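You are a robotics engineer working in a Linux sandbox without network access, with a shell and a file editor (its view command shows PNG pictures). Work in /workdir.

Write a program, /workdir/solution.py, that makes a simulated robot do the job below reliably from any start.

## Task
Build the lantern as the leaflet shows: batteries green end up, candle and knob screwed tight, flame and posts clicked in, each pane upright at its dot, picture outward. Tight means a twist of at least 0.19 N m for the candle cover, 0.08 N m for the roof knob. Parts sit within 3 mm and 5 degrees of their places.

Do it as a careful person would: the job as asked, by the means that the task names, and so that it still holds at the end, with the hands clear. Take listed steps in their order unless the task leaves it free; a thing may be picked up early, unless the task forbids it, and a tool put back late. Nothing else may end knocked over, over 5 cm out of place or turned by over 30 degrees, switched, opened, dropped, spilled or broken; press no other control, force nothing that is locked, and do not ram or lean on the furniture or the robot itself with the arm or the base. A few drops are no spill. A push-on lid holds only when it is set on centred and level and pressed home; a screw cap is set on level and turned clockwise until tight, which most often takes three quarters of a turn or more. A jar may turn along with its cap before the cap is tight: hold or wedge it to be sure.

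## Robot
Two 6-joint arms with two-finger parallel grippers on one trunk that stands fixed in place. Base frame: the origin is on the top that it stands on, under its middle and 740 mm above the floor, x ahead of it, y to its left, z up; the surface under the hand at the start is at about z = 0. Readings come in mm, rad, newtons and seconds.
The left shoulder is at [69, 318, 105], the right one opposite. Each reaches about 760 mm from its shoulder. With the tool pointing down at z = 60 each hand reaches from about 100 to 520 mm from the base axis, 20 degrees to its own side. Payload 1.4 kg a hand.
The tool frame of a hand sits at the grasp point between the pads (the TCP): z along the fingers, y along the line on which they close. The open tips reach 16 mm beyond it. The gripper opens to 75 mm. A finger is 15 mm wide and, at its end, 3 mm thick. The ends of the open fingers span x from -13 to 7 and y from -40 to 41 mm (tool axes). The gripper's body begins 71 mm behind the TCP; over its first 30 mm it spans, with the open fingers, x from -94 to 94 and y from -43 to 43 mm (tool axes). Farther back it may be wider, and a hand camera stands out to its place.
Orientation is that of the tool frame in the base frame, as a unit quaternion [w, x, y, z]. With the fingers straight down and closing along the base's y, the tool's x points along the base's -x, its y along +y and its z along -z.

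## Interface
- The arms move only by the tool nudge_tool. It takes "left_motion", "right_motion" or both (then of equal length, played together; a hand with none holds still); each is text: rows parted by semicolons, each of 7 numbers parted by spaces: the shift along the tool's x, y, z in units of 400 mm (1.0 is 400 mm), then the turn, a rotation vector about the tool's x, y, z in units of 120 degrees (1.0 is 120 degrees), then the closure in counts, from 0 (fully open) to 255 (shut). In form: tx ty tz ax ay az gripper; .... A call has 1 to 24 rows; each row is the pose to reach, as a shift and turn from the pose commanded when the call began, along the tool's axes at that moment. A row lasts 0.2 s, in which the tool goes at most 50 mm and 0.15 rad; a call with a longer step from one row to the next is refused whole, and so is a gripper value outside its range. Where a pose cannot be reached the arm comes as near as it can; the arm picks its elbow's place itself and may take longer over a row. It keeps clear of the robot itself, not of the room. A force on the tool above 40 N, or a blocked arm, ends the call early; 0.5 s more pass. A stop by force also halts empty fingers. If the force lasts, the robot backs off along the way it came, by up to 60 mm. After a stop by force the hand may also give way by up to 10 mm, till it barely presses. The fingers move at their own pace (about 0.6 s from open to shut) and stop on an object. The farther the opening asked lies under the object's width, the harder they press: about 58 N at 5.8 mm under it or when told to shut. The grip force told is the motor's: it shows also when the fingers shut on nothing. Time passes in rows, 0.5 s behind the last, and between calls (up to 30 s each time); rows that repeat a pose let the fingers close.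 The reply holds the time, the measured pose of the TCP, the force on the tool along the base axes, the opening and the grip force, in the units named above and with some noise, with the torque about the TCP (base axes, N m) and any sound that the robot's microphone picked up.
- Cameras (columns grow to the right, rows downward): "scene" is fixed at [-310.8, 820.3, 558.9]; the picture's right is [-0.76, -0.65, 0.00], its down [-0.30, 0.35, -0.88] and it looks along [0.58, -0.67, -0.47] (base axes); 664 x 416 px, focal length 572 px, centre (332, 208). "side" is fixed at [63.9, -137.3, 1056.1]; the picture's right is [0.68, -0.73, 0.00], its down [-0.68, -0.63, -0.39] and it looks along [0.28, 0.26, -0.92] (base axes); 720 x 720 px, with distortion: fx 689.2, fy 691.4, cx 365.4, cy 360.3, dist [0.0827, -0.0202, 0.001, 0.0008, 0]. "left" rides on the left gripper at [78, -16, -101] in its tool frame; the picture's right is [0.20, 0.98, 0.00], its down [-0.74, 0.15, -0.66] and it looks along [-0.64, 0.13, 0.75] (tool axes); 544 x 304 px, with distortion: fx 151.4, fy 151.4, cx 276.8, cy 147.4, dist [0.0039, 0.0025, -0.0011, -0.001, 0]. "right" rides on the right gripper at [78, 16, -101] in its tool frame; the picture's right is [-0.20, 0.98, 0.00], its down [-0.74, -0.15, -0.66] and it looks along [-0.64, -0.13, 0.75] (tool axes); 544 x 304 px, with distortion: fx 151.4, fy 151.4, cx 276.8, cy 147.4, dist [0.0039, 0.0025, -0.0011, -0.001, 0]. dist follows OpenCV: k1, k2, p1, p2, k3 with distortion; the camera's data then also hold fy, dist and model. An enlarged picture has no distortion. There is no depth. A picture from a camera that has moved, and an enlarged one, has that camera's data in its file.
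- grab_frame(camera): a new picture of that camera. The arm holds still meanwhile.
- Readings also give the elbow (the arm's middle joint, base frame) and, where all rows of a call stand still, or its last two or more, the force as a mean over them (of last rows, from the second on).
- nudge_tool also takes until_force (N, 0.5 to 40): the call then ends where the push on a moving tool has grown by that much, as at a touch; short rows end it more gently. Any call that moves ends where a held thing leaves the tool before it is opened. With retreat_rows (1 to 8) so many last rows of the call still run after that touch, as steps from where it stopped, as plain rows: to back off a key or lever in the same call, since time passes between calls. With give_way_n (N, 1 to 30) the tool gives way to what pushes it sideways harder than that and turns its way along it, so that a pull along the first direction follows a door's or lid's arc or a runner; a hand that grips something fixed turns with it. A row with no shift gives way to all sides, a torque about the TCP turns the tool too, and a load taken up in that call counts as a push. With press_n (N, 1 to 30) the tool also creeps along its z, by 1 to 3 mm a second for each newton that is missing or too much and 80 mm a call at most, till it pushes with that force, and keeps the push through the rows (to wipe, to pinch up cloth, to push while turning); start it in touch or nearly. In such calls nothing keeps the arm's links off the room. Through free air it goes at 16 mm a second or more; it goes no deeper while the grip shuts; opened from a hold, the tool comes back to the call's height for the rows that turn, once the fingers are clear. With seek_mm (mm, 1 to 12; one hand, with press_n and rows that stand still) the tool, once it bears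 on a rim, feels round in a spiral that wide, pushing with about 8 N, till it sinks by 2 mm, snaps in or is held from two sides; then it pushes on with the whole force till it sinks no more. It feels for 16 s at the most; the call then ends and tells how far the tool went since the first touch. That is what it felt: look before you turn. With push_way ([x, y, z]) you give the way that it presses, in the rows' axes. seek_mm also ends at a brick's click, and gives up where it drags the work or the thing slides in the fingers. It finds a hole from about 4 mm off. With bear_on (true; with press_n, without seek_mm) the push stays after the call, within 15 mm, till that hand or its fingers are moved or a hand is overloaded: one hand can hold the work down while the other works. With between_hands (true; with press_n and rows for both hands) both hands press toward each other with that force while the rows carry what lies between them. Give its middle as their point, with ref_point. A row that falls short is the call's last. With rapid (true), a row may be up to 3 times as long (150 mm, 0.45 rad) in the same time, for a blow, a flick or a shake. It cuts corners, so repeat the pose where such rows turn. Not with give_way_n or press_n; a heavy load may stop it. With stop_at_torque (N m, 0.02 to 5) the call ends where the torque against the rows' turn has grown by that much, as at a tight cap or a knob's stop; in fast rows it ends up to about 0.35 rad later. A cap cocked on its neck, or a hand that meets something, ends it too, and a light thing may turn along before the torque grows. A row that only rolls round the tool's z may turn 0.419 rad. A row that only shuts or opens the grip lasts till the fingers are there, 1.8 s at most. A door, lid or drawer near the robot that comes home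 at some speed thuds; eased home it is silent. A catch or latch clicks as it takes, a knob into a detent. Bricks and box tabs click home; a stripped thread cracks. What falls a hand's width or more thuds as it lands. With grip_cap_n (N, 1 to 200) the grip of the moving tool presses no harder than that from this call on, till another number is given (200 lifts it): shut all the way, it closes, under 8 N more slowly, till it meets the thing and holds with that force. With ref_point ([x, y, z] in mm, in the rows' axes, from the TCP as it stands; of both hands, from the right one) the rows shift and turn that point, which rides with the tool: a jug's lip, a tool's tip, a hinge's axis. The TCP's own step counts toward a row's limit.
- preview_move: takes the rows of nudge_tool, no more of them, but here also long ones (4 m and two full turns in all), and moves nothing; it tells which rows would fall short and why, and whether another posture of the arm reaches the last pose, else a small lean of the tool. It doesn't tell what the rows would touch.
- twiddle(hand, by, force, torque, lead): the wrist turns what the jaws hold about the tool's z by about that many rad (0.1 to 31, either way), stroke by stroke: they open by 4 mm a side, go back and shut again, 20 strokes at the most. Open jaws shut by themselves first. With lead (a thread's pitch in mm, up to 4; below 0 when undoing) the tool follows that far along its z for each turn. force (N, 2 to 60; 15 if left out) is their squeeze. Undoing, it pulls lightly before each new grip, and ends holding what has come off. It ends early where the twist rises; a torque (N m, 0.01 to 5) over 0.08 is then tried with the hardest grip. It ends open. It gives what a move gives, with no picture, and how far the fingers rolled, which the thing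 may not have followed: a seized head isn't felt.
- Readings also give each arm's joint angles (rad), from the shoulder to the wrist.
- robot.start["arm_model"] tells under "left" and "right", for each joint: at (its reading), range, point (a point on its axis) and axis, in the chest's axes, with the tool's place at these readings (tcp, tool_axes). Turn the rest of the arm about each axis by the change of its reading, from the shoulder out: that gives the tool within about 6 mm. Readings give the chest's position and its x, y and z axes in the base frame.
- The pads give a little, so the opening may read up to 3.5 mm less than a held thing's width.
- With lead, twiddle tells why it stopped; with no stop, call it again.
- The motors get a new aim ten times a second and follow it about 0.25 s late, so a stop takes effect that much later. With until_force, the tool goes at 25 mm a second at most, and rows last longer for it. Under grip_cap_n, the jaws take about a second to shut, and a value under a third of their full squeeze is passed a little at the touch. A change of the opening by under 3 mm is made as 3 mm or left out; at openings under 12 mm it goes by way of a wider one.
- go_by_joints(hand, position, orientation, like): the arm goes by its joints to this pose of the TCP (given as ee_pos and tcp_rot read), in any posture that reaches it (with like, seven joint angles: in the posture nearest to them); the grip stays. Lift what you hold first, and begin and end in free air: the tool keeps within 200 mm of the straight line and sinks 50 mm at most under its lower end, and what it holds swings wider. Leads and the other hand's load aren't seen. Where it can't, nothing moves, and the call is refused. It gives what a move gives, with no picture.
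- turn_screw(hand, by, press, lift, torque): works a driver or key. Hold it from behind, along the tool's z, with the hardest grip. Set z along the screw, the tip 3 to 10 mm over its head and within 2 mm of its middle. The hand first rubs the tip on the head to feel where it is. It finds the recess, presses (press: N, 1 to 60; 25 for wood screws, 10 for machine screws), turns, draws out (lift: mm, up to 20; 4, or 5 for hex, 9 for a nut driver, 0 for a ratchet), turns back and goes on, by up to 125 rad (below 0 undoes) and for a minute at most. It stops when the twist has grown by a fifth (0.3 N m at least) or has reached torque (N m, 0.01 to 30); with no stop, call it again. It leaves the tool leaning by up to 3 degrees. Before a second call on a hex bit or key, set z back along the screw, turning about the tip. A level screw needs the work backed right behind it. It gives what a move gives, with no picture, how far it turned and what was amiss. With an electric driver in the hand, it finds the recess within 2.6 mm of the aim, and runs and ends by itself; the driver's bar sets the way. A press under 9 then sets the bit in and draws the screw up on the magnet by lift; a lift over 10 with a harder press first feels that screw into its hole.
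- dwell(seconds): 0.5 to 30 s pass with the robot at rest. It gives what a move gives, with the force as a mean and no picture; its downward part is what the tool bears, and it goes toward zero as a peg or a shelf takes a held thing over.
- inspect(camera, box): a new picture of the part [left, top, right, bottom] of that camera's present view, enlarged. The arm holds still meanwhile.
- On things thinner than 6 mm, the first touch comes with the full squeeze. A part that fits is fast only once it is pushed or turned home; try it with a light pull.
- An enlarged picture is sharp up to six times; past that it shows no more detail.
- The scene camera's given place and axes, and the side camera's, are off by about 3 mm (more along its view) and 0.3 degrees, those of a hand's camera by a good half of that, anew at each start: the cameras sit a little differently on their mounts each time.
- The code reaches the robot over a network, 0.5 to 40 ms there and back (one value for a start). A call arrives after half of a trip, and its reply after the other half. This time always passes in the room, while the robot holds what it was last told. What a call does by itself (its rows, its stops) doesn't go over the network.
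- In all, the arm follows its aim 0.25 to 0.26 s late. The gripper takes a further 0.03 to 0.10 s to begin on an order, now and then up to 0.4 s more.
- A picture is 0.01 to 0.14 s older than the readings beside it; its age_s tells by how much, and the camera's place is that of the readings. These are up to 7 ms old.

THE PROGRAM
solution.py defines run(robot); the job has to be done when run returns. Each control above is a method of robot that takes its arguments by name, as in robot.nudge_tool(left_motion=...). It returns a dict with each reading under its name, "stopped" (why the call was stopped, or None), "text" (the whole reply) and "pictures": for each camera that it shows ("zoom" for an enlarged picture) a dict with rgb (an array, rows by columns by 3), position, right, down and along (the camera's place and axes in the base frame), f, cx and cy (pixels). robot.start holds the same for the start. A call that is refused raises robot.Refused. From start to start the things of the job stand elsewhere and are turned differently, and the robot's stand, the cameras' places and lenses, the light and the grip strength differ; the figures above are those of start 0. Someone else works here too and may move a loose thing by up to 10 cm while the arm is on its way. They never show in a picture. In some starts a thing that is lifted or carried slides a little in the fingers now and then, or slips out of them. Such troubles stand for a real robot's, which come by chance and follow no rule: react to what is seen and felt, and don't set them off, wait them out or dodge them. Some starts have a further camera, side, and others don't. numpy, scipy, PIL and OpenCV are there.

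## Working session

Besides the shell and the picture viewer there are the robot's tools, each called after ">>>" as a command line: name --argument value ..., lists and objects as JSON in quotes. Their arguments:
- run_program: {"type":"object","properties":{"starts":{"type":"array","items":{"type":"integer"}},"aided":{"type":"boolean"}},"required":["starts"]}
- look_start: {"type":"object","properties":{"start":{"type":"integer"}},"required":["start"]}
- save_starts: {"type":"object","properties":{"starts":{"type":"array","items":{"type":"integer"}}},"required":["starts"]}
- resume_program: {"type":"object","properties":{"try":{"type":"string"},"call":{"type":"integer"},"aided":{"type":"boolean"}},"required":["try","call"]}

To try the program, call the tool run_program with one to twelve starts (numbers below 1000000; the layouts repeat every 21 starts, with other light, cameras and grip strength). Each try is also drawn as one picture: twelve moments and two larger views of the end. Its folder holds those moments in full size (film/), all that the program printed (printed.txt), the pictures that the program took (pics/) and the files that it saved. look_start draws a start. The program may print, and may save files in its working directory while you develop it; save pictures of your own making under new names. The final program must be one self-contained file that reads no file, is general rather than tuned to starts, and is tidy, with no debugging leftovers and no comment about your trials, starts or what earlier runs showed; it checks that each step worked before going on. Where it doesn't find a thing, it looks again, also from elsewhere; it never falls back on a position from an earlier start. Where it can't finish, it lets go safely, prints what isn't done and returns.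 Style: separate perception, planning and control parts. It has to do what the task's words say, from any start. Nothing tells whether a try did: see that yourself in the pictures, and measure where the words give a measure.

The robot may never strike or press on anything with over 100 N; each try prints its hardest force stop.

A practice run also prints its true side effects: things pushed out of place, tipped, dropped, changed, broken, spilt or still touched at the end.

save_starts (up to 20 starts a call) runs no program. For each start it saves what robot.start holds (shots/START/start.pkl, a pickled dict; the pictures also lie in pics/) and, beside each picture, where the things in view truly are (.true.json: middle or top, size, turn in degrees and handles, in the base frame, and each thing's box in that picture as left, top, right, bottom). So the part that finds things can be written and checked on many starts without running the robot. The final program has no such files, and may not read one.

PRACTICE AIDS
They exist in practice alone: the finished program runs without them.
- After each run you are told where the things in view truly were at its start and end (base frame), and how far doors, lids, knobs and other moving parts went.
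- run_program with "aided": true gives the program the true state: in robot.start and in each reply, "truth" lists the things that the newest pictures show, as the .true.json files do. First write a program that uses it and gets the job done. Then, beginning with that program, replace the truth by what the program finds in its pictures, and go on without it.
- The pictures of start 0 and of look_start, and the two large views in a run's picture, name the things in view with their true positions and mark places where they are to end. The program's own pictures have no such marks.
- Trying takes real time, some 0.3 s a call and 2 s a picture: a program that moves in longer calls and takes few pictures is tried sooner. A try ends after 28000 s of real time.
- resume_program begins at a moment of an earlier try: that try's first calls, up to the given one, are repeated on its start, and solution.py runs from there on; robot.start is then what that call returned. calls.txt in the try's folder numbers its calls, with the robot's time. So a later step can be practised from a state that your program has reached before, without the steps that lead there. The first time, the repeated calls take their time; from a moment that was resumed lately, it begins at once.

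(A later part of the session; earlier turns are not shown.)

```bash
cd /workdir && cat src/i_plan.py
```

```text
# ============================================================================
# Planning: room to move, routes, grips and viewpoints
# ============================================================================

FIXTURES = [Solid(np.vstack([ring(56, 0), ring(56, 75)])), Solid(np.vstack([ring(36, 0), ring(36, 900)])),
            Solid(box_corners((705, 900), (-1200, 1200), (0, 900)))]
REST = vec(0.0, -0.75, 1.75, 1.1, 0.0, 0.0)

# Read postures of the left arm from which its camera overlooks the table; the right arm's are their mirror images.
SURVEY = np.array([(-0.4, -0.6, 1.8, 1.3, 0.3, -1.2), (-0.9, 0.1, 1.2, 1.2, 0.2, -1.7), (0.1, -0.1, 1.4, 1.3, -0.1, -1.5),
                   (0.7, 0.2, 0.7, 1.3, -0.1, -1.7), (1.4, -0.5, 2.0, 1.2, 0.8, -1.7)])


class Room:
    """The obstacles for one arm, as now believed, with the hand at some opening and perhaps carrying something."""

    FAR = 45.0

    def __init__(self, belief, hand, opening=None, load=None, ignore=(), other=None, extra=()):
        """load is (kind, pose in the tool's frame); other holds postures of the other arm (default: as it stands)."""
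        self.foot = belief.foot(hand)
        self.error = belief.joint_error(hand)
        held = belief.held(hand)
        if load is None and held is not None and held not in ignore:
            load = held.kind, held.local
        self.tool_balls = self.filled(hand, belief.opening[hand] if opening is None else opening, load)
        bodies = [(np.eye(4), solid) for solid in FIXTURES] + list(extra)
        for thing in belief.things:
            if thing not in ignore and thing.parent not in HANDS:
                bodies += [(belief.frame(thing), solid) for solid in thing.kind.shape.solids]
        self.bodies = []
        for T, solid in bodies:
            corners = apply(T, solid.corners)
            self.bodies.append((solid.planes @ inverse(T), corners.min(0), corners.max(0)))
        mate = OTHER[hand]
        other = belief.posture(mate)[None] if other is None else np.reshape(other, (-1, 6))
        carried = belief.held(mate)
        balls = self.filled(mate, belief.opening[mate], carried and (carried.kind, carried.local))
        centres, radii = arm_balls(belief.foot(mate), other, balls)
        self.mate = centres.reshape(-1, 3), np.tile(radii, len(other))
        if len(other):
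            self.mate = self.coarse(*self.mate)

    @staticmethod
    def filled(hand, opening, load):
        balls = hand_balls(hand, opening)
        if load:
            points = apply(load[1], load[0].points)
            balls = np.vstack([np.column_stack([points, np.ones(len(points))]), balls])
        return balls

    @staticmethod
    def coarse(centres, radii):
        """Fewer, larger balls in place of the small ones."""
        small = radii < 14
        cells = np.unique(np.round(centres[small] / 24), axis=0) * 24
        return np.vstack([cells, centres[~small]]), np.concatenate([np.full(len(cells), 20.0), radii[~small]])

    def slack(self, Q):
        """How far postures stay inside the joints' ranges."""
        read = Q - self.error
        return np.nan_to_num(np.minimum(read - JOINT_LOW, JOINT_HIGH - read).min(-1), nan=-9.0)

    def clearance(self, Q, floor=1.0):
        """For a stack of postures: the least distance to anything, up to FAR; that to the table counts times floor."""
        centres, radii = arm_balls(self.foot, np.reshape(Q, (-1, 6)), self.tool_balls)
        fixed = len(LINK_BALLS[0]) + 1
        own = len(LINK_BALLS[0]) + len(LINK_BALLS[1])
        tool = len(self.tool_balls)
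        gaps = np.linalg.norm(centres[:, :tool, None] - centres[:, None, -own:], axis=-1) - radii[:tool, None] - radii[-own:]
        least = gaps.min((1, 2)) + 4
        points, radii = centres[:, :-fixed].reshape(-1, 3), np.tile(radii[:-fixed], len(centres))
        gaps = np.minimum(self.gaps(points, radii), (points[:, 2] - radii) * floor).reshape(len(centres), -1)
        gaps[:, fixed - own:] *= 3
        return np.minimum(least, gaps.min(1))

    def gaps(self, points, radii):
        """For each ball: the distance to the nearest body or to the other arm, up to FAR."""
        gaps, reach = np.full(len(points), self.FAR), radii + self.FAR
        top, bottom = points + reach[:, None], points - reach[:, None]
        extent = bottom.min(0), top.max(0)
        for planes, low, high in self.bodies:
            if (extent[0] < high).all() and (extent[1] > low).all():
                near = np.flatnonzero((bottom[:, 2] < high[2]) & (bottom[:, 0] < high[0]) & (top[:, 0] > low[0]))
                near = near[(bottom[near, 1] < high[1]) & (top[near, 1] > low[1])]
                if len(near):
                    gaps[near] = np.minimum(gaps[near], (points[near] @ planes[:, :3].T + planes[:, 3]).max(1) - radii[near])
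        others, sizes = self.mate
        near = ((others + sizes[:, None] > extent[0]) & (others - sizes[:, None] < extent[1])).all(1)
        if near.any():
            gaps = np.minimum(gaps, (cdist(points, others[near]) - sizes[near]).min(1) - radii - 10)
        return gaps


TRAVEL = vec(380, 380, 330, 230, 170, 110)


def travel(a, b):
    """About how far the hand goes between postures."""
    return np.linalg.norm((a - b) * TRAVEL, axis=-1)


def route(room, start, goal, margin=26.0):
    """Postures from start to goal whose straight joins keep clear; None if there are none."""
    ends = np.array([start, goal])
    floor = 0.36
    tight = room.clearance(ends, floor)

    def clear(Q):
        need = np.minimum(margin, (np.minimum(0.7 * tight, tight) - 1 + 0.16 * travel(Q[:, None], ends)).min(1))
        return room.clearance(Q, floor) >= need

    def joined(a, b):
        Q = np.linspace(a, b, int(travel(a, b) / 14) + 3)[1:-1]
        return clear(Q[len(Q) // 8::4]).all() and clear(Q).all()

    if joined(start, goal):
        return ends
    rng = np.random.default_rng(0)
    lifts = [vec(0, -up, -bend, 0.6 * bend, 0, 0) for up in (0.12, 0.25, 0.45, 0.7) for bend in (-0.5 * up, 0, 0.7 * up)]
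    nodes = [q + lift for q in (start, goal, (start + goal) / 2) for lift in lifts]
    nodes += [np.concatenate([q[:1], REST[1:4], q[4:]]) for q in ends]
    for spread in (0.0, 0.15, 0.35, 0.7):
        drawn = [nodes[k] + spread * rng.standard_normal(6) for k in rng.integers(len(nodes), size=50 if spread else 0)]
        drawn += [q + 0.4 * spread * rng.standard_normal(6) for q in ends for _ in range(12 if spread else 0)]
        Q = np.clip(nodes + drawn, JOINT_LOW + room.error + 0.03, JOINT_HIGH + room.error - 0.03)
        Q = np.vstack([ends, Q[clear(Q)]])
        cost, known = travel(Q[:, None], Q) + 40, set()
        for _ in range(260):
            distance, before = dijkstra(cost, indices=0, return_predecessors=True)
            if not np.isfinite(distance[1]):
                break
            path = [1]
            while path[0]:
                path.insert(0, before[path[0]])
            steps = [step for step in zip(path, path[1:]) if step not in known]
            if not steps:
                return Q[path]
            if joined(*Q[list(steps[0])]):
                known.add(steps[0])
            else:
                cost[steps[0]] = cost[steps[0][::-1]] = 0
    return None


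def grip_pose(point, bite, tilt):
    """The tool's pose in a part's frame; a positive tilt takes the camera's side down."""
    return shift(*point) @ turn_y(-tilt) @ DOWNWARD @ shift(*-pad_point(bite))


def grips_of(kind):
    """All grips of a kind, as poses of the tool in its frame, leaving out those that its symmetry gives."""
    sides = (0, math.pi) if kind.folds == 1 else (0,)
    return [turn_z(side) @ grip_pose(point, bite, tilt * DEG) for side in sides for point, bite in kind.holds for tilt in kind.tilts]


def likenesses(kind):
    """The turns about its z that leave a kind alike."""
    count = kind.folds or 24
    return turns(2, np.arange(count) * 2 * math.pi / count)


def levelled(kind, T):
    """The same pose, but with a lying round thing rolled so that its y is level."""
    return along(T[:3, 2], T[:3, 3], UP) if kind.folds == 0 and tilt_of(T) > 0.7 else T


def rate(room, tools, lift, least=1.5):
    """The cost of working at each tool pose and of coming straight down on it from so high."""
    shape, tools = np.shape(tools)[:-2], np.reshape(tools, (-1, 4, 4))
    rise = np.zeros_like(tools)
    rise[:, 2, 3] = np.broadcast_to(lift, shape).ravel()
    stack = np.array([postures(room.foot, tools + share * rise) for share in (0, 0.5, 1)])
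    slack = room.slack(stack).min(0)
    cost = np.full(len(tools), np.inf)
    able = np.flatnonzero((slack > 0.05) & (stack[:, :, 2].min(0) > 0.5))
    if len(able):
        Q = stack[0, able]
        gap = room.clearance(Q)
        free = gap > least
        if free.any():
            gap[free] = np.minimum(gap[free], room.clearance(stack[2, able[free]]))
        comfort = 3 * np.maximum(1 - slack[able] / 0.25, 0) ** 2 + 0.25 * Q[:, 4] ** 2 + 0.08 * Q[:, 5] ** 2
        comfort += 1.5 * np.maximum(1.1 - Q[:, 2], 0) ** 2 + 3 * np.maximum(1 - (gap - least) / 9, 0) ** 2
        cost[able] = np.where(gap > least, comfort, np.inf)
    return cost.reshape(shape)


VIEW_POSTURES = np.random.default_rng(2).uniform((-1.9, -1.1, 0.6, -1.35, -1.25, -1.8), (1.9, 1.3, 2.7, 1.35, 1.25, 1.8), (70000, 6))


def viewpoint(eyes, hand, points, wish, room, screens=((), ()), ignore=(), margin=30.0):
    """A posture from which a hand's camera sees the points; wish(offsets of the eye) gives the cost of each place.

    screens holds further balls that block the view.
    """
    belief, lens = eyes.belief, eyes.lenses[hand]
    now = belief.posture(hand)
    Q = np.vstack([now, VIEW_POSTURES])
    mount = inverse(belief.frame(hand)) @ eyes.eye(hand)
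    cameras = link_frames(room.foot, Q)[-1] @ mount
    middle = np.mean(points, axis=0)
    local = np.einsum("nji,nj->ni", cameras[:, :3, :3], middle - cameras[:, :3, 3])
    cost = wish(cameras[:, :3, 3] - middle) + travel(Q, now) / 900 + 0.8 * (1 - unit(local)[:, 2]) + 0.25
    cost[0] -= 0.45
    order = np.flatnonzero(lens.inside(lens.project(local), 35))
    order = order[np.argsort(cost[order])[:900]]
    own = [(inverse(mount) @ shift(0, side * FULL_OPENING / 2, 0), FINGER_KINDS[side].shape.solids, 9.0) for side in (-1, 1)]
    order = order[~hidden(local[order], own + [(inverse(mount), PALM, 12.0)])]
    things = [(belief.frame(t), t.kind.shape.solids) for t in belief.things if t.parent not in HANDS and t not in ignore]
    for point in points:
        bodies = [(shift(*-point) @ T, solids, 1.0) for T, solids in things]
        balls = np.reshape(screens[0], (-1, 3)) - point, np.asarray(screens[1], float)
        cost[order] += 3.0 / len(points) * hidden(cameras[order, :3, 3] - point, bodies, balls)
    order = order[np.argsort(cost[order])]
    for at in range(0, len(order), 60):
        batch = order[at:at + 60]
        free = room.clearance(Q[batch]) >= margin
        if free.any():
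            return Q[batch[free][0]]
    return None


class Seat:
    """Where a part belongs: its pose on a parent (None is the table), and how it is made fast there.

    mouths are the heights over that pose at which it enters an opening, the highest first;
    marks are the things that show where the seat is; twist, in N m, is for a thread.
    """

    def __init__(self, parent, local, mouths=(0.0,), marks=(), clicks=False, twist=0.0):
        self.parent, self.local, self.mouths, self.marks = parent, local, mouths, list(marks)
        self.clicks, self.twist = clicks, twist
        self.occupant, self.fast = None, False

    def place(self, belief):
        return belief.frame(self.parent) @ self.local


def open_for(kind):
    return min(kind.width + 18, FULL_OPENING)


def release_for(kind):
    return min(kind.width + 9, FULL_OPENING)


def hover_for(kind, T, tools):
    """How far above these tool poses the fingertips are clear of a thing at T."""
    return np.maximum(apply(T, kind.points)[:, 2].max() - tools[..., 2, 3] + 30, 36)


def gripping(kind, T):
    """The tool's poses on a thing at T, by its likenesses and its grips."""
    level, ways = levelled(kind, T), likenesses(kind)
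    return level @ (ways if level is T else ways[::len(ways) // 2])[:, None] @ np.array(grips_of(kind))


def pick_costs(belief, hand, thing):
    """For each grip of a thing: the least cost of taking it so, and that grip as the thing now stands."""
    T = belief.frame(thing)
    tools = gripping(thing.kind, T)
    cost = rate(Room(belief, hand, open_for(thing.kind), other=REST), tools, hover_for(thing.kind, T, tools))
    return cost.min(0), inverse(T) @ tools[cost.argmin(0), np.arange(cost.shape[1])]


def place_costs(room, kind, grips, places, height):
    """For places (any leading axes), likenesses and grips: the cost of lowering the thing from that height."""
    turned = np.asarray(places)[..., None, None, :, :] @ likenesses(kind)[:, None]
    tools = turned @ np.array(grips)
    lever = tools[..., :2, 3] - tools[..., :2, :3] @ WRIST_TO_TCP - turned[..., :2, 3]
    return rate(room, tools, height + 12) + 0.6 * (lever ** 2).sum(-1) / 150 ** 2


def seat_costs(belief, hand, thing, seat):
    """For each grip of a thing: the least cost of seating it so."""
    kind = thing.kind
    room = Room(belief, hand, release_for(kind), ignore=[thing], other=REST)
    return place_costs(room, kind, grips_of(kind), seat.place(belief), seat.mouths[0]).min(0)


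def plan_transfer(belief, thing, seat):
    """The best way to bring a thing to its seat in one grip: cost, hand and grip."""
    plans = []
    for hand in HANDS:
        cost, grips = pick_costs(belief, hand, thing)
        if np.isfinite(cost).any():
            cost = cost + seat_costs(belief, hand, thing, seat)
        plans.append((cost.min(), hand, grips[cost.argmin()]))
    return min(plans, key=lambda plan: plan[0])


def free_spots(belief, area, radius, ignore, pitch):
    """Places on the table, inside the area's outline, with a free circle of this radius."""
    low, high = area.corners.min(0), area.corners.max(0)
    spots = np.array([(x, y, 0) for x in np.arange(low[0], high[0], pitch) for y in np.arange(low[1], high[1], pitch)])
    spots = spots[area.distance(spots) <= 0]
    room = Room(belief, "left", ignore=ignore, other=REST)
    disc = np.vstack([ring(share * radius, z, count=int(share * radius / 2) + 1) for share in (0, 0.35, 0.7, 1) for z in (7, 22)])
    points = (spots[:, None] + disc).reshape(-1, 3)
    return spots[room.gaps(points, np.zeros(len(points))).reshape(len(spots), -1).min(1) > 8]


def plan_stopover(belief, thing, seat, area):
    """The best way to set a thing down elsewhere on the table so that a second grip seats it: cost, hand, grip and place."""
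    kind, T = thing.kind, belief.frame(thing)
    lying = tilt_of(T) > 0.7
    attitude = turn_y(math.pi / 2) if lying else np.eye(4)
    attitude = shift(0, 0, 0.3 - apply(attitude, kind.points)[:, 2].min()) @ attitude @ shift(0, 0, -kind.middle[2] * lying)
    spots = free_spots(belief, area, max(kind.radius, 25) + 10, [thing], 45)
    yaws = np.arange(0, 360 if lying else 360 // (kind.folds or 360), 30) * DEG
    places = np.array([standing(x, y, 0, yaw) @ attitude for x, y, _ in spots for yaw in yaws])
    if not len(places):
        return np.inf, None, None, None
    tools = np.array([gripping(kind, place) for place in places])
    firsts, onward = [], np.full(len(places), np.inf)
    for hand in HANDS:
        (taking, grips), seating = pick_costs(belief, hand, thing), seat_costs(belief, hand, thing, seat)
        useful = np.isfinite(taking) | np.isfinite(seating)
        there = np.full((len(places), len(useful)), np.inf)
        if useful.any():
            some = tools[:, ::1 + tools.shape[1] // 10, useful]
            there[:, useful] = rate(Room(belief, hand, open_for(kind), ignore=[thing], other=REST), some, 40).min(1)
        firsts.append((hand, grips, there + taking))
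        onward = np.minimum(onward, (there + seating).min(1))
    plans = []
    for hand, grips, cost in firsts:
        k, g = np.unravel_index((cost + onward[:, None]).argmin(), cost.shape)
        plans.append((cost[k, g] + onward[k], hand, grips[g], places[k]))
    return min(plans, key=lambda plan: plan[0])


def slide_path(start, goal):
    """Poses of the lantern on its way over the table: first shifted, then turned."""
    move, turn = goal[:3, 3] - start[:3, 3], wrap(yaw_of(goal) - yaw_of(start))
    shifts = [shift(*share * move) @ start for share in np.linspace(0, 1, int(norm(move) / 9) + 2)]
    return np.array(shifts + [shifts[-1] @ turn_z(a) for a in np.linspace(0, turn, int(abs(turn) / 0.08) + 2)[1:]])


def plan_lantern(belief, base, thing, seat, area):
    """The best pose to slide the lantern to so that a thing can be seated in one grip: cost and pose."""
    kind, B = thing.kind, belief.frame(base)
    parts = [t for t in belief.things if root_of(t) is base]
    spots = free_spots(belief, area, BASE.radius + 4, parts, 15)
    spots = spots[np.argsort(np.linalg.norm(spots - B[:3, 3], axis=1))]
    spots = spots[np.unique(np.round((spots - B[:3, 3]) / 45), axis=0, return_index=True)[1]]
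    goals = [standing(x, y, 0, yaw_of(B) + a * DEG) for x, y, _ in spots for a in range(-165, 181, 15)]
    goals += [shift(x, y) @ B @ turn_z(a * DEG) for x in (-40, 0, 40) for y in (-40, 0, 40) for a in (-30, -15, 0, 15, 30)]
    goals = np.array([G for G in goals if norm(G[:3, 3] - B[:3, 3]) < 170])
    effort = np.array([0.5 + d / 90 + 0.25 * a for d, a in (gap_between(B, G) for G in goals)])
    cost = np.full(len(goals), np.inf)
    for hand in HANDS:
        taking = pick_costs(belief, hand, thing)[0]
        best = [g for g in np.argsort(taking)[:16] if np.isfinite(taking[g])]
        if best:
            room = Room(belief, hand, release_for(kind), ignore=parts + [thing], other=REST)
            there = place_costs(room, kind, np.array(grips_of(kind))[best], goals @ inverse(B) @ seat.place(belief), seat.mouths[0])
            cost = np.minimum(cost, (there.min(1) + taking[best]).min(1))
    room, before, plans = Room(belief, "left", ignore=parts, other=REST), base.local, [(np.inf, None)]
    rim = np.vstack([apply(turn_z(k * math.pi / 2), [(x, 70, z) for x in range(-70, 70, 7) for z in (7, 22)]) for k in range(4)])
    for k in np.argsort(cost + effort)[:150]:
        if len(plans) > 6 or cost[k] + effort[k] >= min(plan[0] for plan in plans):
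            break
        points = np.vstack([apply(T, rim) for T in slide_path(B, goals[k])])
        gaps = room.gaps(points, np.zeros(len(points))).reshape(-1, len(rim)).min(1)
        if gaps.min() >= min(9, gaps[0] - 1):
            base.local = goals[k]
            plans.append((plan_transfer(belief, thing, seat)[0] + effort[k], goals[k]))
            base.local = before
    return min(plans, key=lambda plan: plan[0])


def plan_slide(belief, base, handles, goal):
    """The grip that slides the lantern farthest toward a pose: hand, handle, grip and the lantern's poses on the way."""
    path = slide_path(belief.frame(base), goal)
    motions = path @ inverse(path[0])
    parts = [t for t in belief.things if root_of(t) is base]
    plans = [(np.inf, None, None, None, None)]
    for hand, handle in itertools.product(HANDS, handles):
        T, opening = belief.frame(handle), open_for(handle.kind)
        tools = gripping(handle.kind, T).reshape(-1, 4, 4)
        lift = hover_for(handle.kind, T, tools)
        first = rate(Room(belief, hand, opening, other=REST), tools, lift) + 2 * (1 + tools[:, 2, 2])
        room = Room(belief, hand, opening, ignore=parts, other=REST)
        for k in np.argsort(first)[:12]:
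            if np.isfinite(first[k]):
                costs = rate(room, motions @ tools[k], lift[k])
                count = int(np.argmin(np.append(costs < 4, False)))
                if count > 2:
                    cost = first[k] + costs[count - 1] + (count < len(path)) * (3 + 6 * (1 - count / len(path)))
                    plans.append((cost, hand, handle, inverse(T) @ tools[k], path[:count]))
    return min(plans, key=lambda plan: plan[0])[1:]
```

```bash
cd /workdir && cat src/j_control.py
```

```text
# ============================================================================
# Control: moving the arms
# ============================================================================

class Trouble(Exception):
    """A step did not go as it should."""


class Lost(Trouble):
    """A thing is not where it was believed to be."""

    def __init__(self, thing):
        super().__init__(f"lost sight of the {thing.kind.name}")
        self.thing = thing


def quaternion_of(T):
    x, y, z, w = Rotation.from_matrix(T[:3, :3]).as_quat()
    return [w, x, y, z]


class Arms:
    """Sends motions, given in true poses and postures, and keeps the belief's readings up to date."""

    def __init__(self, robot, belief):
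        self.robot, self.belief = robot, belief
        self.reply, self.clicks = robot.start, 0
        self.aim = {hand: belief.q[hand].copy() for hand in HANDS}
        self.sag = {hand: np.zeros(6) for hand in HANDS}
        self.closure = {hand: 0 for hand in HANDS}
        self.adrift = {hand: True for hand in HANDS}

    def _take(self, reply, approach=None):
        self.reply = reply
        self.belief.read(reply, approach)
        self.clicks += any(sound in reply["text"].partition("heard")[2] for sound in ("snap", "click"))
        return reply

    def play(self, hand, aims, closure=None, **options):
        """Plays rows of read postures. Tells why it stopped early, or None."""
        closures = np.broadcast_to(self.closure[hand] if closure is None else closure, len(aims))
        for at in range(0, len(aims), 24):
            chunk = np.array(aims[at:at + 24])
            back = inverse(tool_pose(arm_foot(hand), self.aim[hand]))
            rows = ["%.6f %.6f %.6f %.6f %.6f %.6f %d" % (*twist_of(back @ T) / np.repeat([400, 120 * DEG], 3), c)
                    for T, c in zip(link_frames(arm_foot(hand), chunk)[-1], closures[at:at + 24])]
            reply = self.robot.nudge_tool(**{hand + "_motion": "; ".join(rows)}, **options)
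            trail = np.vstack([self.belief.q[hand], chunk])
            apart = np.abs(trail - chunk[-1]) > 0.012
            last = len(trail) - 1 - np.argmax(apart[::-1], axis=0)
            came = np.where(apart.any(0), trail[last, np.arange(6)], self.belief.q[hand])
            self._take(reply, None if reply["stopped"] else {hand: came})
            self.closure[hand], self.aim[hand] = int(closures[at:at + 24][-1]), chunk[-1]
            stopped = reply["stopped"] or ("out of reach" if "out of reach" in reply["text"] else None)
            if stopped:
                self.aim[hand], self.adrift[hand] = self.belief.q[hand].copy(), True
                return stopped
        return None

    def anchor(self, hand):
        """Makes the commanded pose known again, in free air, after the robot has changed it by itself."""
        if self.adrift[hand]:
            q = np.clip(self.belief.q[hand], JOINT_LOW + 0.02, JOINT_HIGH - 0.02)
            T = tool_pose(arm_foot(hand), q)
            try:
                self._take(self.robot.go_by_joints(hand=hand, position=T[:3, 3].tolist(), orientation=quaternion_of(T)))
            except self.robot.Refused:
                pass
            self.aim[hand], self.adrift[hand] = q, False

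    def paced(self, hand, path, pace=1.0):
        """Rows along straight joins of read postures, easing in and out and slowing at corners."""
        rows = []
        for a, b in zip(path, path[1:]):
            tools = link_frames(arm_foot(hand), np.linspace(a, b, 9))[-1]
            need = max(max(d / 44, turn / 0.135) for d, turn in (gap_between(A, B) for A, B in zip(tools, tools[1:]))) * 8
            need = max(need, np.abs(b - a).max() / 0.17) / pace
            speeds = np.ones(1) if need < 0.5 else np.concatenate([[0.55], np.ones(max(math.ceil(need - 0.95), 0)), [0.4]])
            rows += [a + share * (b - a) for share in np.cumsum(speeds) / speeds.sum()]
        return rows

    def follow(self, hand, path, closure=None, pace=1.0):
        """Goes from where the arm is through these true postures."""
        aims = [self.aim[hand]] + [self.belief.reading_for(hand, q) + self.sag[hand] for q in path]
        stopped = self.play(hand, self.paced(hand, aims, pace), closure)
        if stopped:
            raise Trouble(f"the {hand} arm was stopped on its way: {stopped}")

    def go(self, hand, goal, opening=None, margin=26.0, room=None):
        """Goes round all obstacles to a true posture."""
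        belief = self.belief
        if opening is None and travel(belief.posture(hand), goal) < 1:
            return
        widest = max(belief.opening[hand], opening or 0)
        for share in (1.0, 0.6, 0.3):
            path = route(room or Room(belief, hand, widest), belief.posture(hand), goal, margin * share)
            if path is not None:
                self.anchor(hand)
                return self.follow(hand, path[1:], None if opening is None else closure_for(opening), 0.5 + share / 2)
        raise Trouble(f"no free way for the {hand} arm")

    def aims_for(self, hand, tools):
        Q = postures(self.belief.foot(hand), np.array(tools))
        if np.isnan(Q).any():
            raise Trouble(f"out of the {hand} arm's reach")
        return np.array([self.belief.reading_for(hand, q) for q in Q]) + self.sag[hand]

    def line(self, hand, goal, step=14.0, closure=None):
        """Moves the tool straight to a true pose, by so many mm a row."""
        self.anchor(hand)
        here = self.belief.frame(hand)
        distance, angle = gap_between(here, goal)
        count = max(1, math.ceil(max(distance / step, angle / 0.1)))
        shares = np.arange(1, count + 1) / count
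        aims = self.aims_for(hand, [blend(here, goal, share) for share in shares])
        lead = self.aim[hand] - self.belief.q[hand] - self.sag[hand]
        return self.play(hand, aims + lead * (1 - shares[:, None]), closure)

    def hover(self, hand, goal, step=14.0):
        """Moves straight through free air, and learns how far the arm stays behind its command there."""
        stopped = self.line(hand, goal, step)
        if stopped:
            raise Trouble(f"the {hand} hand was stopped: {stopped}")
        lag = self.aim[hand] - self.belief.q[hand] - self.sag[hand]
        self.sag[hand] = np.clip(self.sag[hand] + lag - 0.8 * np.clip(lag, -0.007, 0.007), -0.04, 0.04)

    def bend(self, hand, posture, point, newtons, twist=0.0):
        """How far the command has to lead the soft joints to push down at a point, and to twist clockwise about it."""
        screws, force = joint_screws(self.belief.foot(hand), posture)[0], -newtons * UP
        return screws.T @ np.concatenate([force, np.cross(point, force) - 1000 * twist * UP]) / 1000 / JOINT_STIFFNESS

    def press(self, hand, point, newtons, twist=0.0):
        """Pushes down at a point, and twists about it, from where the arm is."""
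        self.anchor(hand)
        rest = self.belief.q[hand] + self.sag[hand]
        lead = self.bend(hand, self.belief.posture(hand), point, newtons, twist)
        return self.play(hand, self.paced(hand, [self.aim[hand], rest + lead], 0.25) + [rest + lead])

    def relax(self, hand):
        """Takes the command back to where the arm is."""
        self.anchor(hand)
        self.play(hand, self.paced(hand, [self.aim[hand], self.belief.q[hand] + self.sag[hand]], 0.6))

    def set_opening(self, hand, opening, **options):
        self.play(hand, [self.aim[hand]], closure_for(opening), **options)

    def wait(self, seconds):
        return self._take(self.robot.dwell(seconds=seconds))


def closure_for(opening):
    return int(round(255 * (1 - np.clip(opening / FULL_OPENING, 0, 1))))
```

```bash
cd /workdir && cat src/k_skills.py
```

```text
# ============================================================================
# Control: handling parts
# ============================================================================

def squeezed(T, tool, grip):
    """Where a thing at T ends when the fingers of this tool close on it."""
    across = tool[:3, 1]
    T = about(tool[:3, 3], turn_onto(T[:3, :3] @ grip[:3, 1], across)) @ T
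    return shift(*across * ((tool[:3, 3] - apply(T, grip[:3, 3])) @ across)) @ T


def flattened(T):
    return standing(T[0, 3], T[1, 3], 0, yaw_of(T))


class Worker:
    """Takes, carries and seats parts, looking before and after each move."""

    def __init__(self, belief, eyes, arms):
        self.belief, self.eyes, self.arms = belief, eyes, arms
        self.clicks_before = 0

    # ---- looking

    def outline(self, thing):
        return apply(self.belief.frame(thing), thing.kind.corners)

    def check(self, cameras, thing):
        """Looks at a thing, which has to be about where it is believed to be."""
        if self.eyes.look(cameras, [thing], self.outline(thing)).get(thing, 0) < Eyes.ENOUGH:
            raise Lost(thing)

    def watch(self, hand, point, things, postures_to_come):
        """Brings the other hand's camera to look at a point from the side."""
        belief, mate = self.belief, OTHER[hand]
        own = unit((self.eyes.eye(hand)[:3, 3] - point)[:2])

        def wish(offsets):
            distance = np.linalg.norm(offsets, axis=1)
            return ((distance - 200) / 110) ** 2 + ((offsets[:, 2] / distance - 0.45) / 0.3) ** 2 + 1.5 * (unit(offsets[:, :2]) @ own) ** 2

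        room = Room(belief, mate, other=np.vstack([belief.posture(hand), postures_to_come]))
        goal = viewpoint(self.eyes, mate, [point], wish, room, belief.balls(hand), things, 32.0)
        if goal is not None:
            self.arms.go(mate, goal)

    def study_joint(self, cameras, thing, seat):
        """Looks at a part together with what it goes into."""
        mouth = seat.place(self.belief) @ shift(0, 0, seat.mouths[0] + thing.kind.low[2])
        points = np.vstack([self.outline(thing), apply(mouth, ring(max(thing.kind.radius, 45), 0))])
        return self.eyes.look(cameras, [thing] + seat.marks, points, 10)

    def confirm(self, cameras, thing, seat, shares=()):
        """Studies a joint, and makes sure that both of its sides have been seen."""
        shares = dict(shares)
        for some in (cameras, ["scene", "side"]):
            for seen, share in self.study_joint(some, thing, seat).items():
                shares[seen] = max(share, shares.get(seen, 0))
            missing = [] if shares.get(thing, 0) >= Eyes.ENOUGH else [thing]
            if seat.marks and max(shares.get(mark, 0) for mark in seat.marks) < Eyes.ENOUGH:
                missing.insert(0, root_of(seat.parent))
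            if not missing:
                return
        raise Lost(missing[0])

    def offset(self, thing, seat):
        """How far a part is from its seat: sideways at its worst corner, and in height."""
        kind = thing.kind
        T = inverse(seat.place(self.belief)) @ self.belief.frame(thing)
        feet = kind.corners[::2] if kind.folds else vec(0, 0, kind.low[2])[None]
        moves = apply(T, feet) - feet
        return float(np.linalg.norm(moves[:, :2], axis=1).max()), float(moves[:, 2].mean())

    def touched(self, thing, seat, much=1.0):
        """Allows for a part and the lantern having shifted in a contact."""
        if seat.parent is not None:
            self.belief.loosen(root_of(seat.parent), much * spreads(0.7, 0, 0, 0.01))
            if seat.parent.kind in (FRAME, ROOF):
                self.belief.loosen(seat.parent, much * spreads(0.2, 0.4, 0.003, 0.003))
        if thing.parent in HANDS:
            self.belief.loosen(thing, much * vec(0.4, 0.2, 0.4, 0.01, 0.02, 0.005), self.belief.frame(thing.parent) @ shift(0, 0, 6))

    # ---- taking and letting go

    def reach(self, hand, tool, opening=None):
        """Takes a hand to a pose, with the other one out of the way."""
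        goal = postures(self.belief.foot(hand), tool)[0]
        if np.isnan(goal).any():
            raise Trouble(f"out of the {hand} arm's reach")
        if travel(self.belief.posture(OTHER[hand]), REST) > 60:
            self.arms.go(OTHER[hand], REST)
        self.arms.go(hand, goal, opening)

    def grasp(self, thing, hand, grip):
        """Comes down on a thing by sight and shuts the fingers on it."""
        belief, arms, kind = self.belief, self.arms, thing.kind

        def tool(height):
            return shift(0, 0, height) @ belief.frame(thing) @ grip

        hover = float(hover_for(kind, belief.frame(thing), tool(0)))
        self.reach(hand, tool(hover), open_for(kind))
        self.check([hand], thing)
        for height in (hover - 10, 10):
            arms.hover(hand, tool(height))
            self.eyes.look([hand], [thing], self.outline(thing))
        arms.line(hand, tool(0), step=5)
        self.eyes.look([hand], [thing], self.outline(thing))
        self.shut(thing, hand)

    def shut(self, thing, hand):
        self.arms.set_opening(hand, 0)
        if abs(self.belief.opening[hand] - thing.kind.width + 1.5) > 3.5:
            raise Lost(thing)

    def take_hold(self, thing, hand, grip):
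        """Takes in that a thing now rides between the fingers."""
        belief = self.belief
        T = squeezed(belief.frame(thing), belief.frame(hand), grip)
        belief.put(thing, T, vec(0.7, 0.15, 0.7, 0.01, 0.03, 0.01), hand, belief.frame(hand) @ shift(0, 0, 6))

    def pick(self, thing, hand, grip):
        self.grasp(thing, hand, grip)
        self.take_hold(thing, hand, grip)
        self.arms.hover(hand, shift(0, 0, 40) @ self.belief.frame(hand), step=8)
        self.belief.jolt(thing, 0.3)
        self.eyes.look([hand], [thing], self.outline(thing))

    def let_go(self, thing, hand):
        """Opens the fingers and lifts them clear of a thing."""
        self.arms.set_opening(hand, release_for(thing.kind))
        tool = self.belief.frame(hand)
        self.arms.hover(hand, shift(0, 0, float(hover_for(thing.kind, self.belief.frame(thing), tool))) @ tool, step=10)

    def release(self, thing, seat):
        """Leaves a held part in its seat, and looks how it sits there."""
        belief, hand = self.belief, thing.parent
        self.arms.relax(hand)
        held_at = inverse(seat.place(belief)) @ belief.frame(thing)
        belief.put(thing, seat.place(belief) @ shift(0, 0, max(held_at[2, 3], 0)), spreads(0.6, 3, 0.02, 0.015), seat.parent)
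        seat.occupant = thing
        self.let_go(thing, hand)
        self.touched(thing, seat)
        self.confirm([hand, OTHER[hand]], thing, seat)

    # ---- seating

    def tool_for(self, thing, seat, height):
        return seat.place(self.belief) @ shift(0, 0, height) @ inverse(thing.local)

    def approach(self, thing, seat):
        """Brings a held part over its seat, turned as suits the arm, with the other hand watching."""
        belief, hand, kind, top = self.belief, thing.parent, thing.kind, seat.mouths[0]
        room = Room(belief, hand, release_for(kind), ignore=[thing], other=REST)
        tools = seat.place(belief) @ likenesses(kind) @ inverse(thing.local)
        cost = rate(room, tools, top + 10, least=-3) + 0.1 * np.abs(np.nan_to_num(postures(room.foot, tools)[:, 5]))
        if not np.isfinite(cost).any():
            raise Trouble(f"the {kind.name} cannot reach its seat in this grip")
        seat.local = seat.local @ likenesses(kind)[cost.argmin()]
        self.reach(hand, self.tool_for(thing, seat, top + 14))
        self.touched(thing, seat, 2)
        shares = self.study_joint([hand], thing, seat)
        if seat.marks:
            lower = postures(room.foot, np.array([self.tool_for(thing, seat, z) for z in (0, top / 2)]))
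            self.watch(hand, apply(seat.place(belief), (0, 0, top + kind.low[2])), [thing, seat.parent], lower)
            self.confirm([OTHER[hand]], thing, seat, shares)

    def enter(self, thing, seat, mouth):
        """Feels a held part into an opening, lifting and aiming anew when it lands on the rim."""
        arms, hand = self.arms, thing.parent
        cameras, shallow = [hand, OTHER[hand]], thing.kind is KNOB
        for attempt in range(10):
            for height in (2.5, 3.5) if attempt and shallow else (6, 3.5):
                arms.hover(hand, self.tool_for(thing, seat, mouth + height), step=8)
                self.touched(thing, seat, 3 * (attempt and shallow))
                self.study_joint(cameras, thing, seat)
                aside, height = self.offset(thing, seat)
                trace("aim", (aside, height - mouth))
                if attempt and shallow and height < mouth - 0.5:
                    return
            for depth in (4, 8):
                arms.line(hand, self.tool_for(thing, seat, mouth - depth), step=1.5)
                self.touched(thing, seat)
                self.study_joint(cameras, thing, seat)
                aside, height = self.offset(thing, seat)
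                trace("down", (aside, height - mouth))
                if height < mouth - 2.8 and aside < 2.5 or shallow and height < mouth - 0.8 and aside < 1.5:
                    return
                if depth == 8 and aside < 0.6 and (seat.clicks or shallow):
                    return
                if aside > 2:
                    break
        raise Trouble(f"the {thing.kind.name} does not go in")

    def lower(self, thing, seat, height):
        """Slides a part that has entered down to this height."""
        while self.offset(thing, seat)[1] > height + 30:
            before = self.offset(thing, seat)[1]
            self.arms.line(thing.parent, self.tool_for(thing, seat, before - 28), step=5)
            self.touched(thing, seat)
            self.study_joint([thing.parent, OTHER[thing.parent]], thing, seat)
            trace("lower", self.offset(thing, seat))
            if self.offset(thing, seat)[1] > before - 8:
                raise Trouble(f"the {thing.kind.name} is stuck")
        self.arms.line(thing.parent, self.tool_for(thing, seat, height), step=4)

    def push_home(self, thing, seat):
        """Pushes a held part down, harder each time, until it has clicked or has come to its floor."""
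        arms, hand = self.arms, thing.parent
        for newtons in (12, 20, 27, 33) if seat.clicks else (3, 8, 16):
            stopped = arms.press(hand, apply(self.belief.frame(thing), (0, 0, 0)), newtons)
            arms.relax(hand)
            self.touched(thing, seat, 2)
            self.study_joint([hand, OTHER[hand]], thing, seat)
            height, clicked = self.offset(thing, seat)[1], arms.clicks > self.clicks_before
            trace("push", newtons, self.offset(thing, seat), clicked)
            if height < 1.5 and (clicked or not seat.clicks) or height < 0.5 and newtons > 30:
                return True
            if stopped:
                break
        return False

    def fasten(self, thing, seat):
        """Pushes or screws home a held part that is in its seat, and lets go of it."""
        seat.fast = False
        try:
            seat.fast = self.screw(thing, seat) if seat.twist else self.push_home(thing, seat)
        finally:
            if thing.parent in HANDS:
                self.release(thing, seat)

    def insert(self, thing, seat):
        """Takes a held part all the way into its seat, and leaves it there."""
        self.approach(thing, seat)
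        self.clicks_before = self.arms.clicks
        for mouth in seat.mouths:
            if mouth != seat.mouths[0]:
                self.lower(thing, seat, mouth + 8)
            self.enter(thing, seat, mouth)
        self.lower(thing, seat, -2)
        self.fasten(thing, seat)

    def refit(self, thing, seat, hand, grip):
        """Takes hold again of a part that is in its seat but not home, and fastens it."""
        belief = self.belief
        T = belief.frame(thing)
        lower = postures(belief.foot(hand), np.array([shift(0, 0, z) @ T @ grip for z in (0, 40)]))
        self.grasp(thing, hand, grip)
        self.take_hold(thing, hand, grip)
        seat.local = seat.local @ turn_z(yaw_of(inverse(seat.place(belief)) @ belief.frame(thing)) * (thing.kind.folds == 0))
        self.clicks_before = self.arms.clicks
        try:
            self.watch(hand, T[:3, 3], [thing, seat.parent], lower)
        finally:
            self.fasten(thing, seat)

    def set_down(self, thing, place):
        """Sets a held part down on the table."""
        seat = Seat(None, place)
        self.approach(thing, seat)
        hand = thing.parent
        self.arms.hover(hand, self.tool_for(thing, seat, 7))
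        self.arms.line(hand, self.tool_for(thing, seat, -2.5), step=2)
        self.arms.relax(hand)
        self.belief.put(thing, place, spreads(3, 0.3, 0.01, 0.06))
        self.let_go(thing, hand)
        self.check([hand], thing)

    # ---- turning

    def arc(self, hand, centre, angle, room):
        """Tool poses round an upright axis, as far toward this angle as the arm has room."""
        steps = np.arange(1, int(abs(angle) / 0.1) + 1) * math.copysign(0.1, angle)
        tools = shift(*centre) @ turns(2, steps) @ shift(*-centre) @ self.belief.frame(hand)
        Q = postures(room.foot, tools)
        able = (room.slack(Q) > 0.05) & (Q[:, 2] > 0.5) & (room.clearance(np.nan_to_num(Q)) > 2)
        return tools[:np.argmin(np.append(able, False))]

    def swing(self, hand, tools, centre, newtons=0.0):
        """Follows tool poses while pushing down at a point."""
        arms = self.arms
        arms.anchor(hand)
        aims = arms.aims_for(hand, tools) + [arms.bend(hand, q, centre, newtons) for q in postures(self.belief.foot(hand), tools)]
        rows = [arms.aim[hand]]
        for aim in aims:
            count = math.ceil(max(gap_between(*link_frames(arm_foot(hand), np.array([rows[-1], aim]))[-1]) / vec(40, 0.135)))
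            rows += list(np.linspace(rows[-1], aim, max(count, 1) + 1)[1:])
        return arms.play(hand, rows[1:])

    def regrip(self, thing, seat, room):
        """Lets go of a part on its thread and takes it again as far back as the arm goes."""
        belief, arms, hand = self.belief, self.arms, thing.parent
        arms.relax(hand)
        self.touched(thing, seat)
        self.study_joint([OTHER[hand], hand], thing, seat)
        grip = inverse(thing.local)
        belief.put(thing, seat.place(belief) @ shift(0, 0, self.offset(thing, seat)[1]), spreads(0.2, 0.4, 0.005), seat.parent)
        arms.set_opening(hand, open_for(thing.kind))
        centre = belief.frame(thing)[:3, 3]
        tools = self.arc(hand, centre, 4.2, room)
        if len(tools):
            self.swing(hand, tools, centre)
        self.study_joint([OTHER[hand], hand], thing, seat)
        T = belief.frame(thing)
        T = T @ turn_z(yaw_of(inverse(T) @ belief.frame(hand) @ inverse(grip)))
        thing.local = inverse(belief.frame(seat.parent)) @ T
        arms.hover(hand, T @ grip)
        self.shut(thing, hand)
        self.take_hold(thing, hand, grip)

    def screw(self, thing, seat):
        """Turns a held part down its thread until it stands still under the seat's twist.

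        The hand's push holds the lantern on the table, so the twist stays below what turns the lantern along.
        """
        belief, hand, base = self.belief, thing.parent, root_of(seat.parent)
        room = Room(belief, hand, open_for(thing.kind), ignore=[thing])
        newtons, span, turned = 4.0, 0.75, 0.0
        while turned < 40 and newtons < 32:
            centre = belief.frame(thing)[:3, 3]
            tools = self.arc(hand, centre, -span, room)
            stroke = 0.1 * len(tools)
            turned += stroke + 0.1
            if len(tools) < 2:
                self.regrip(thing, seat, room)
                continue
            before = inverse(belief.frame(base)) @ belief.frame(thing)
            self.swing(hand, tools, centre, newtons)
            felt = self.arms.reply[hand + "_ft_torque"][2]
            belief.put(base, belief.frame(base) @ turn_z(-0.3 * stroke), spreads(1.5, 0.1, 0.002, 0.3 * stroke))
            self.touched(thing, seat)
            self.study_joint([OTHER[hand], hand], thing, seat)
            gained = -wrap(yaw_of(inverse(belief.frame(base)) @ belief.frame(thing)) - yaw_of(before))
            height = self.offset(thing, seat)[1]
            trace("screw", (stroke, gained, felt, height))
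            if gained < 0.25 * stroke:
                if felt >= seat.twist:
                    return height < 2
                newtons, span = max(newtons + 4, 45 * seat.twist - 2), 0.25
            elif height < 1.1 or gained < 0.7 * stroke:
                newtons, span = max(newtons, 45 * seat.twist - 2), 0.25
        return False

    def slide(self, base, handles, goal):
        """Slides the lantern over the table to a pose, by one of the handles."""
        belief, arms = self.belief, self.arms
        for _ in range(5):
            distance, angle = gap_between(belief.frame(base), goal)
            if distance < 10 and angle < 0.12:
                return
            hand, handle, grip, path = plan_slide(belief, base, handles, goal)
            if hand is None:
                break
            self.grasp(handle, hand, grip)
            start, tool = belief.frame(base), belief.frame(hand)
            self.swing(hand, path @ inverse(path[0]) @ tool, tool[:3, 3])
            arms.relax(hand)
            belief.put(base, flattened(belief.frame(hand) @ inverse(tool) @ start), spreads(3, 0.1, 0.002, 0.04))
            self.let_go(handle, hand)
            self.check([hand, "scene"], base)
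            trace("slid", gap_between(belief.frame(base), goal))
        raise Trouble("the lantern cannot be slid")
```

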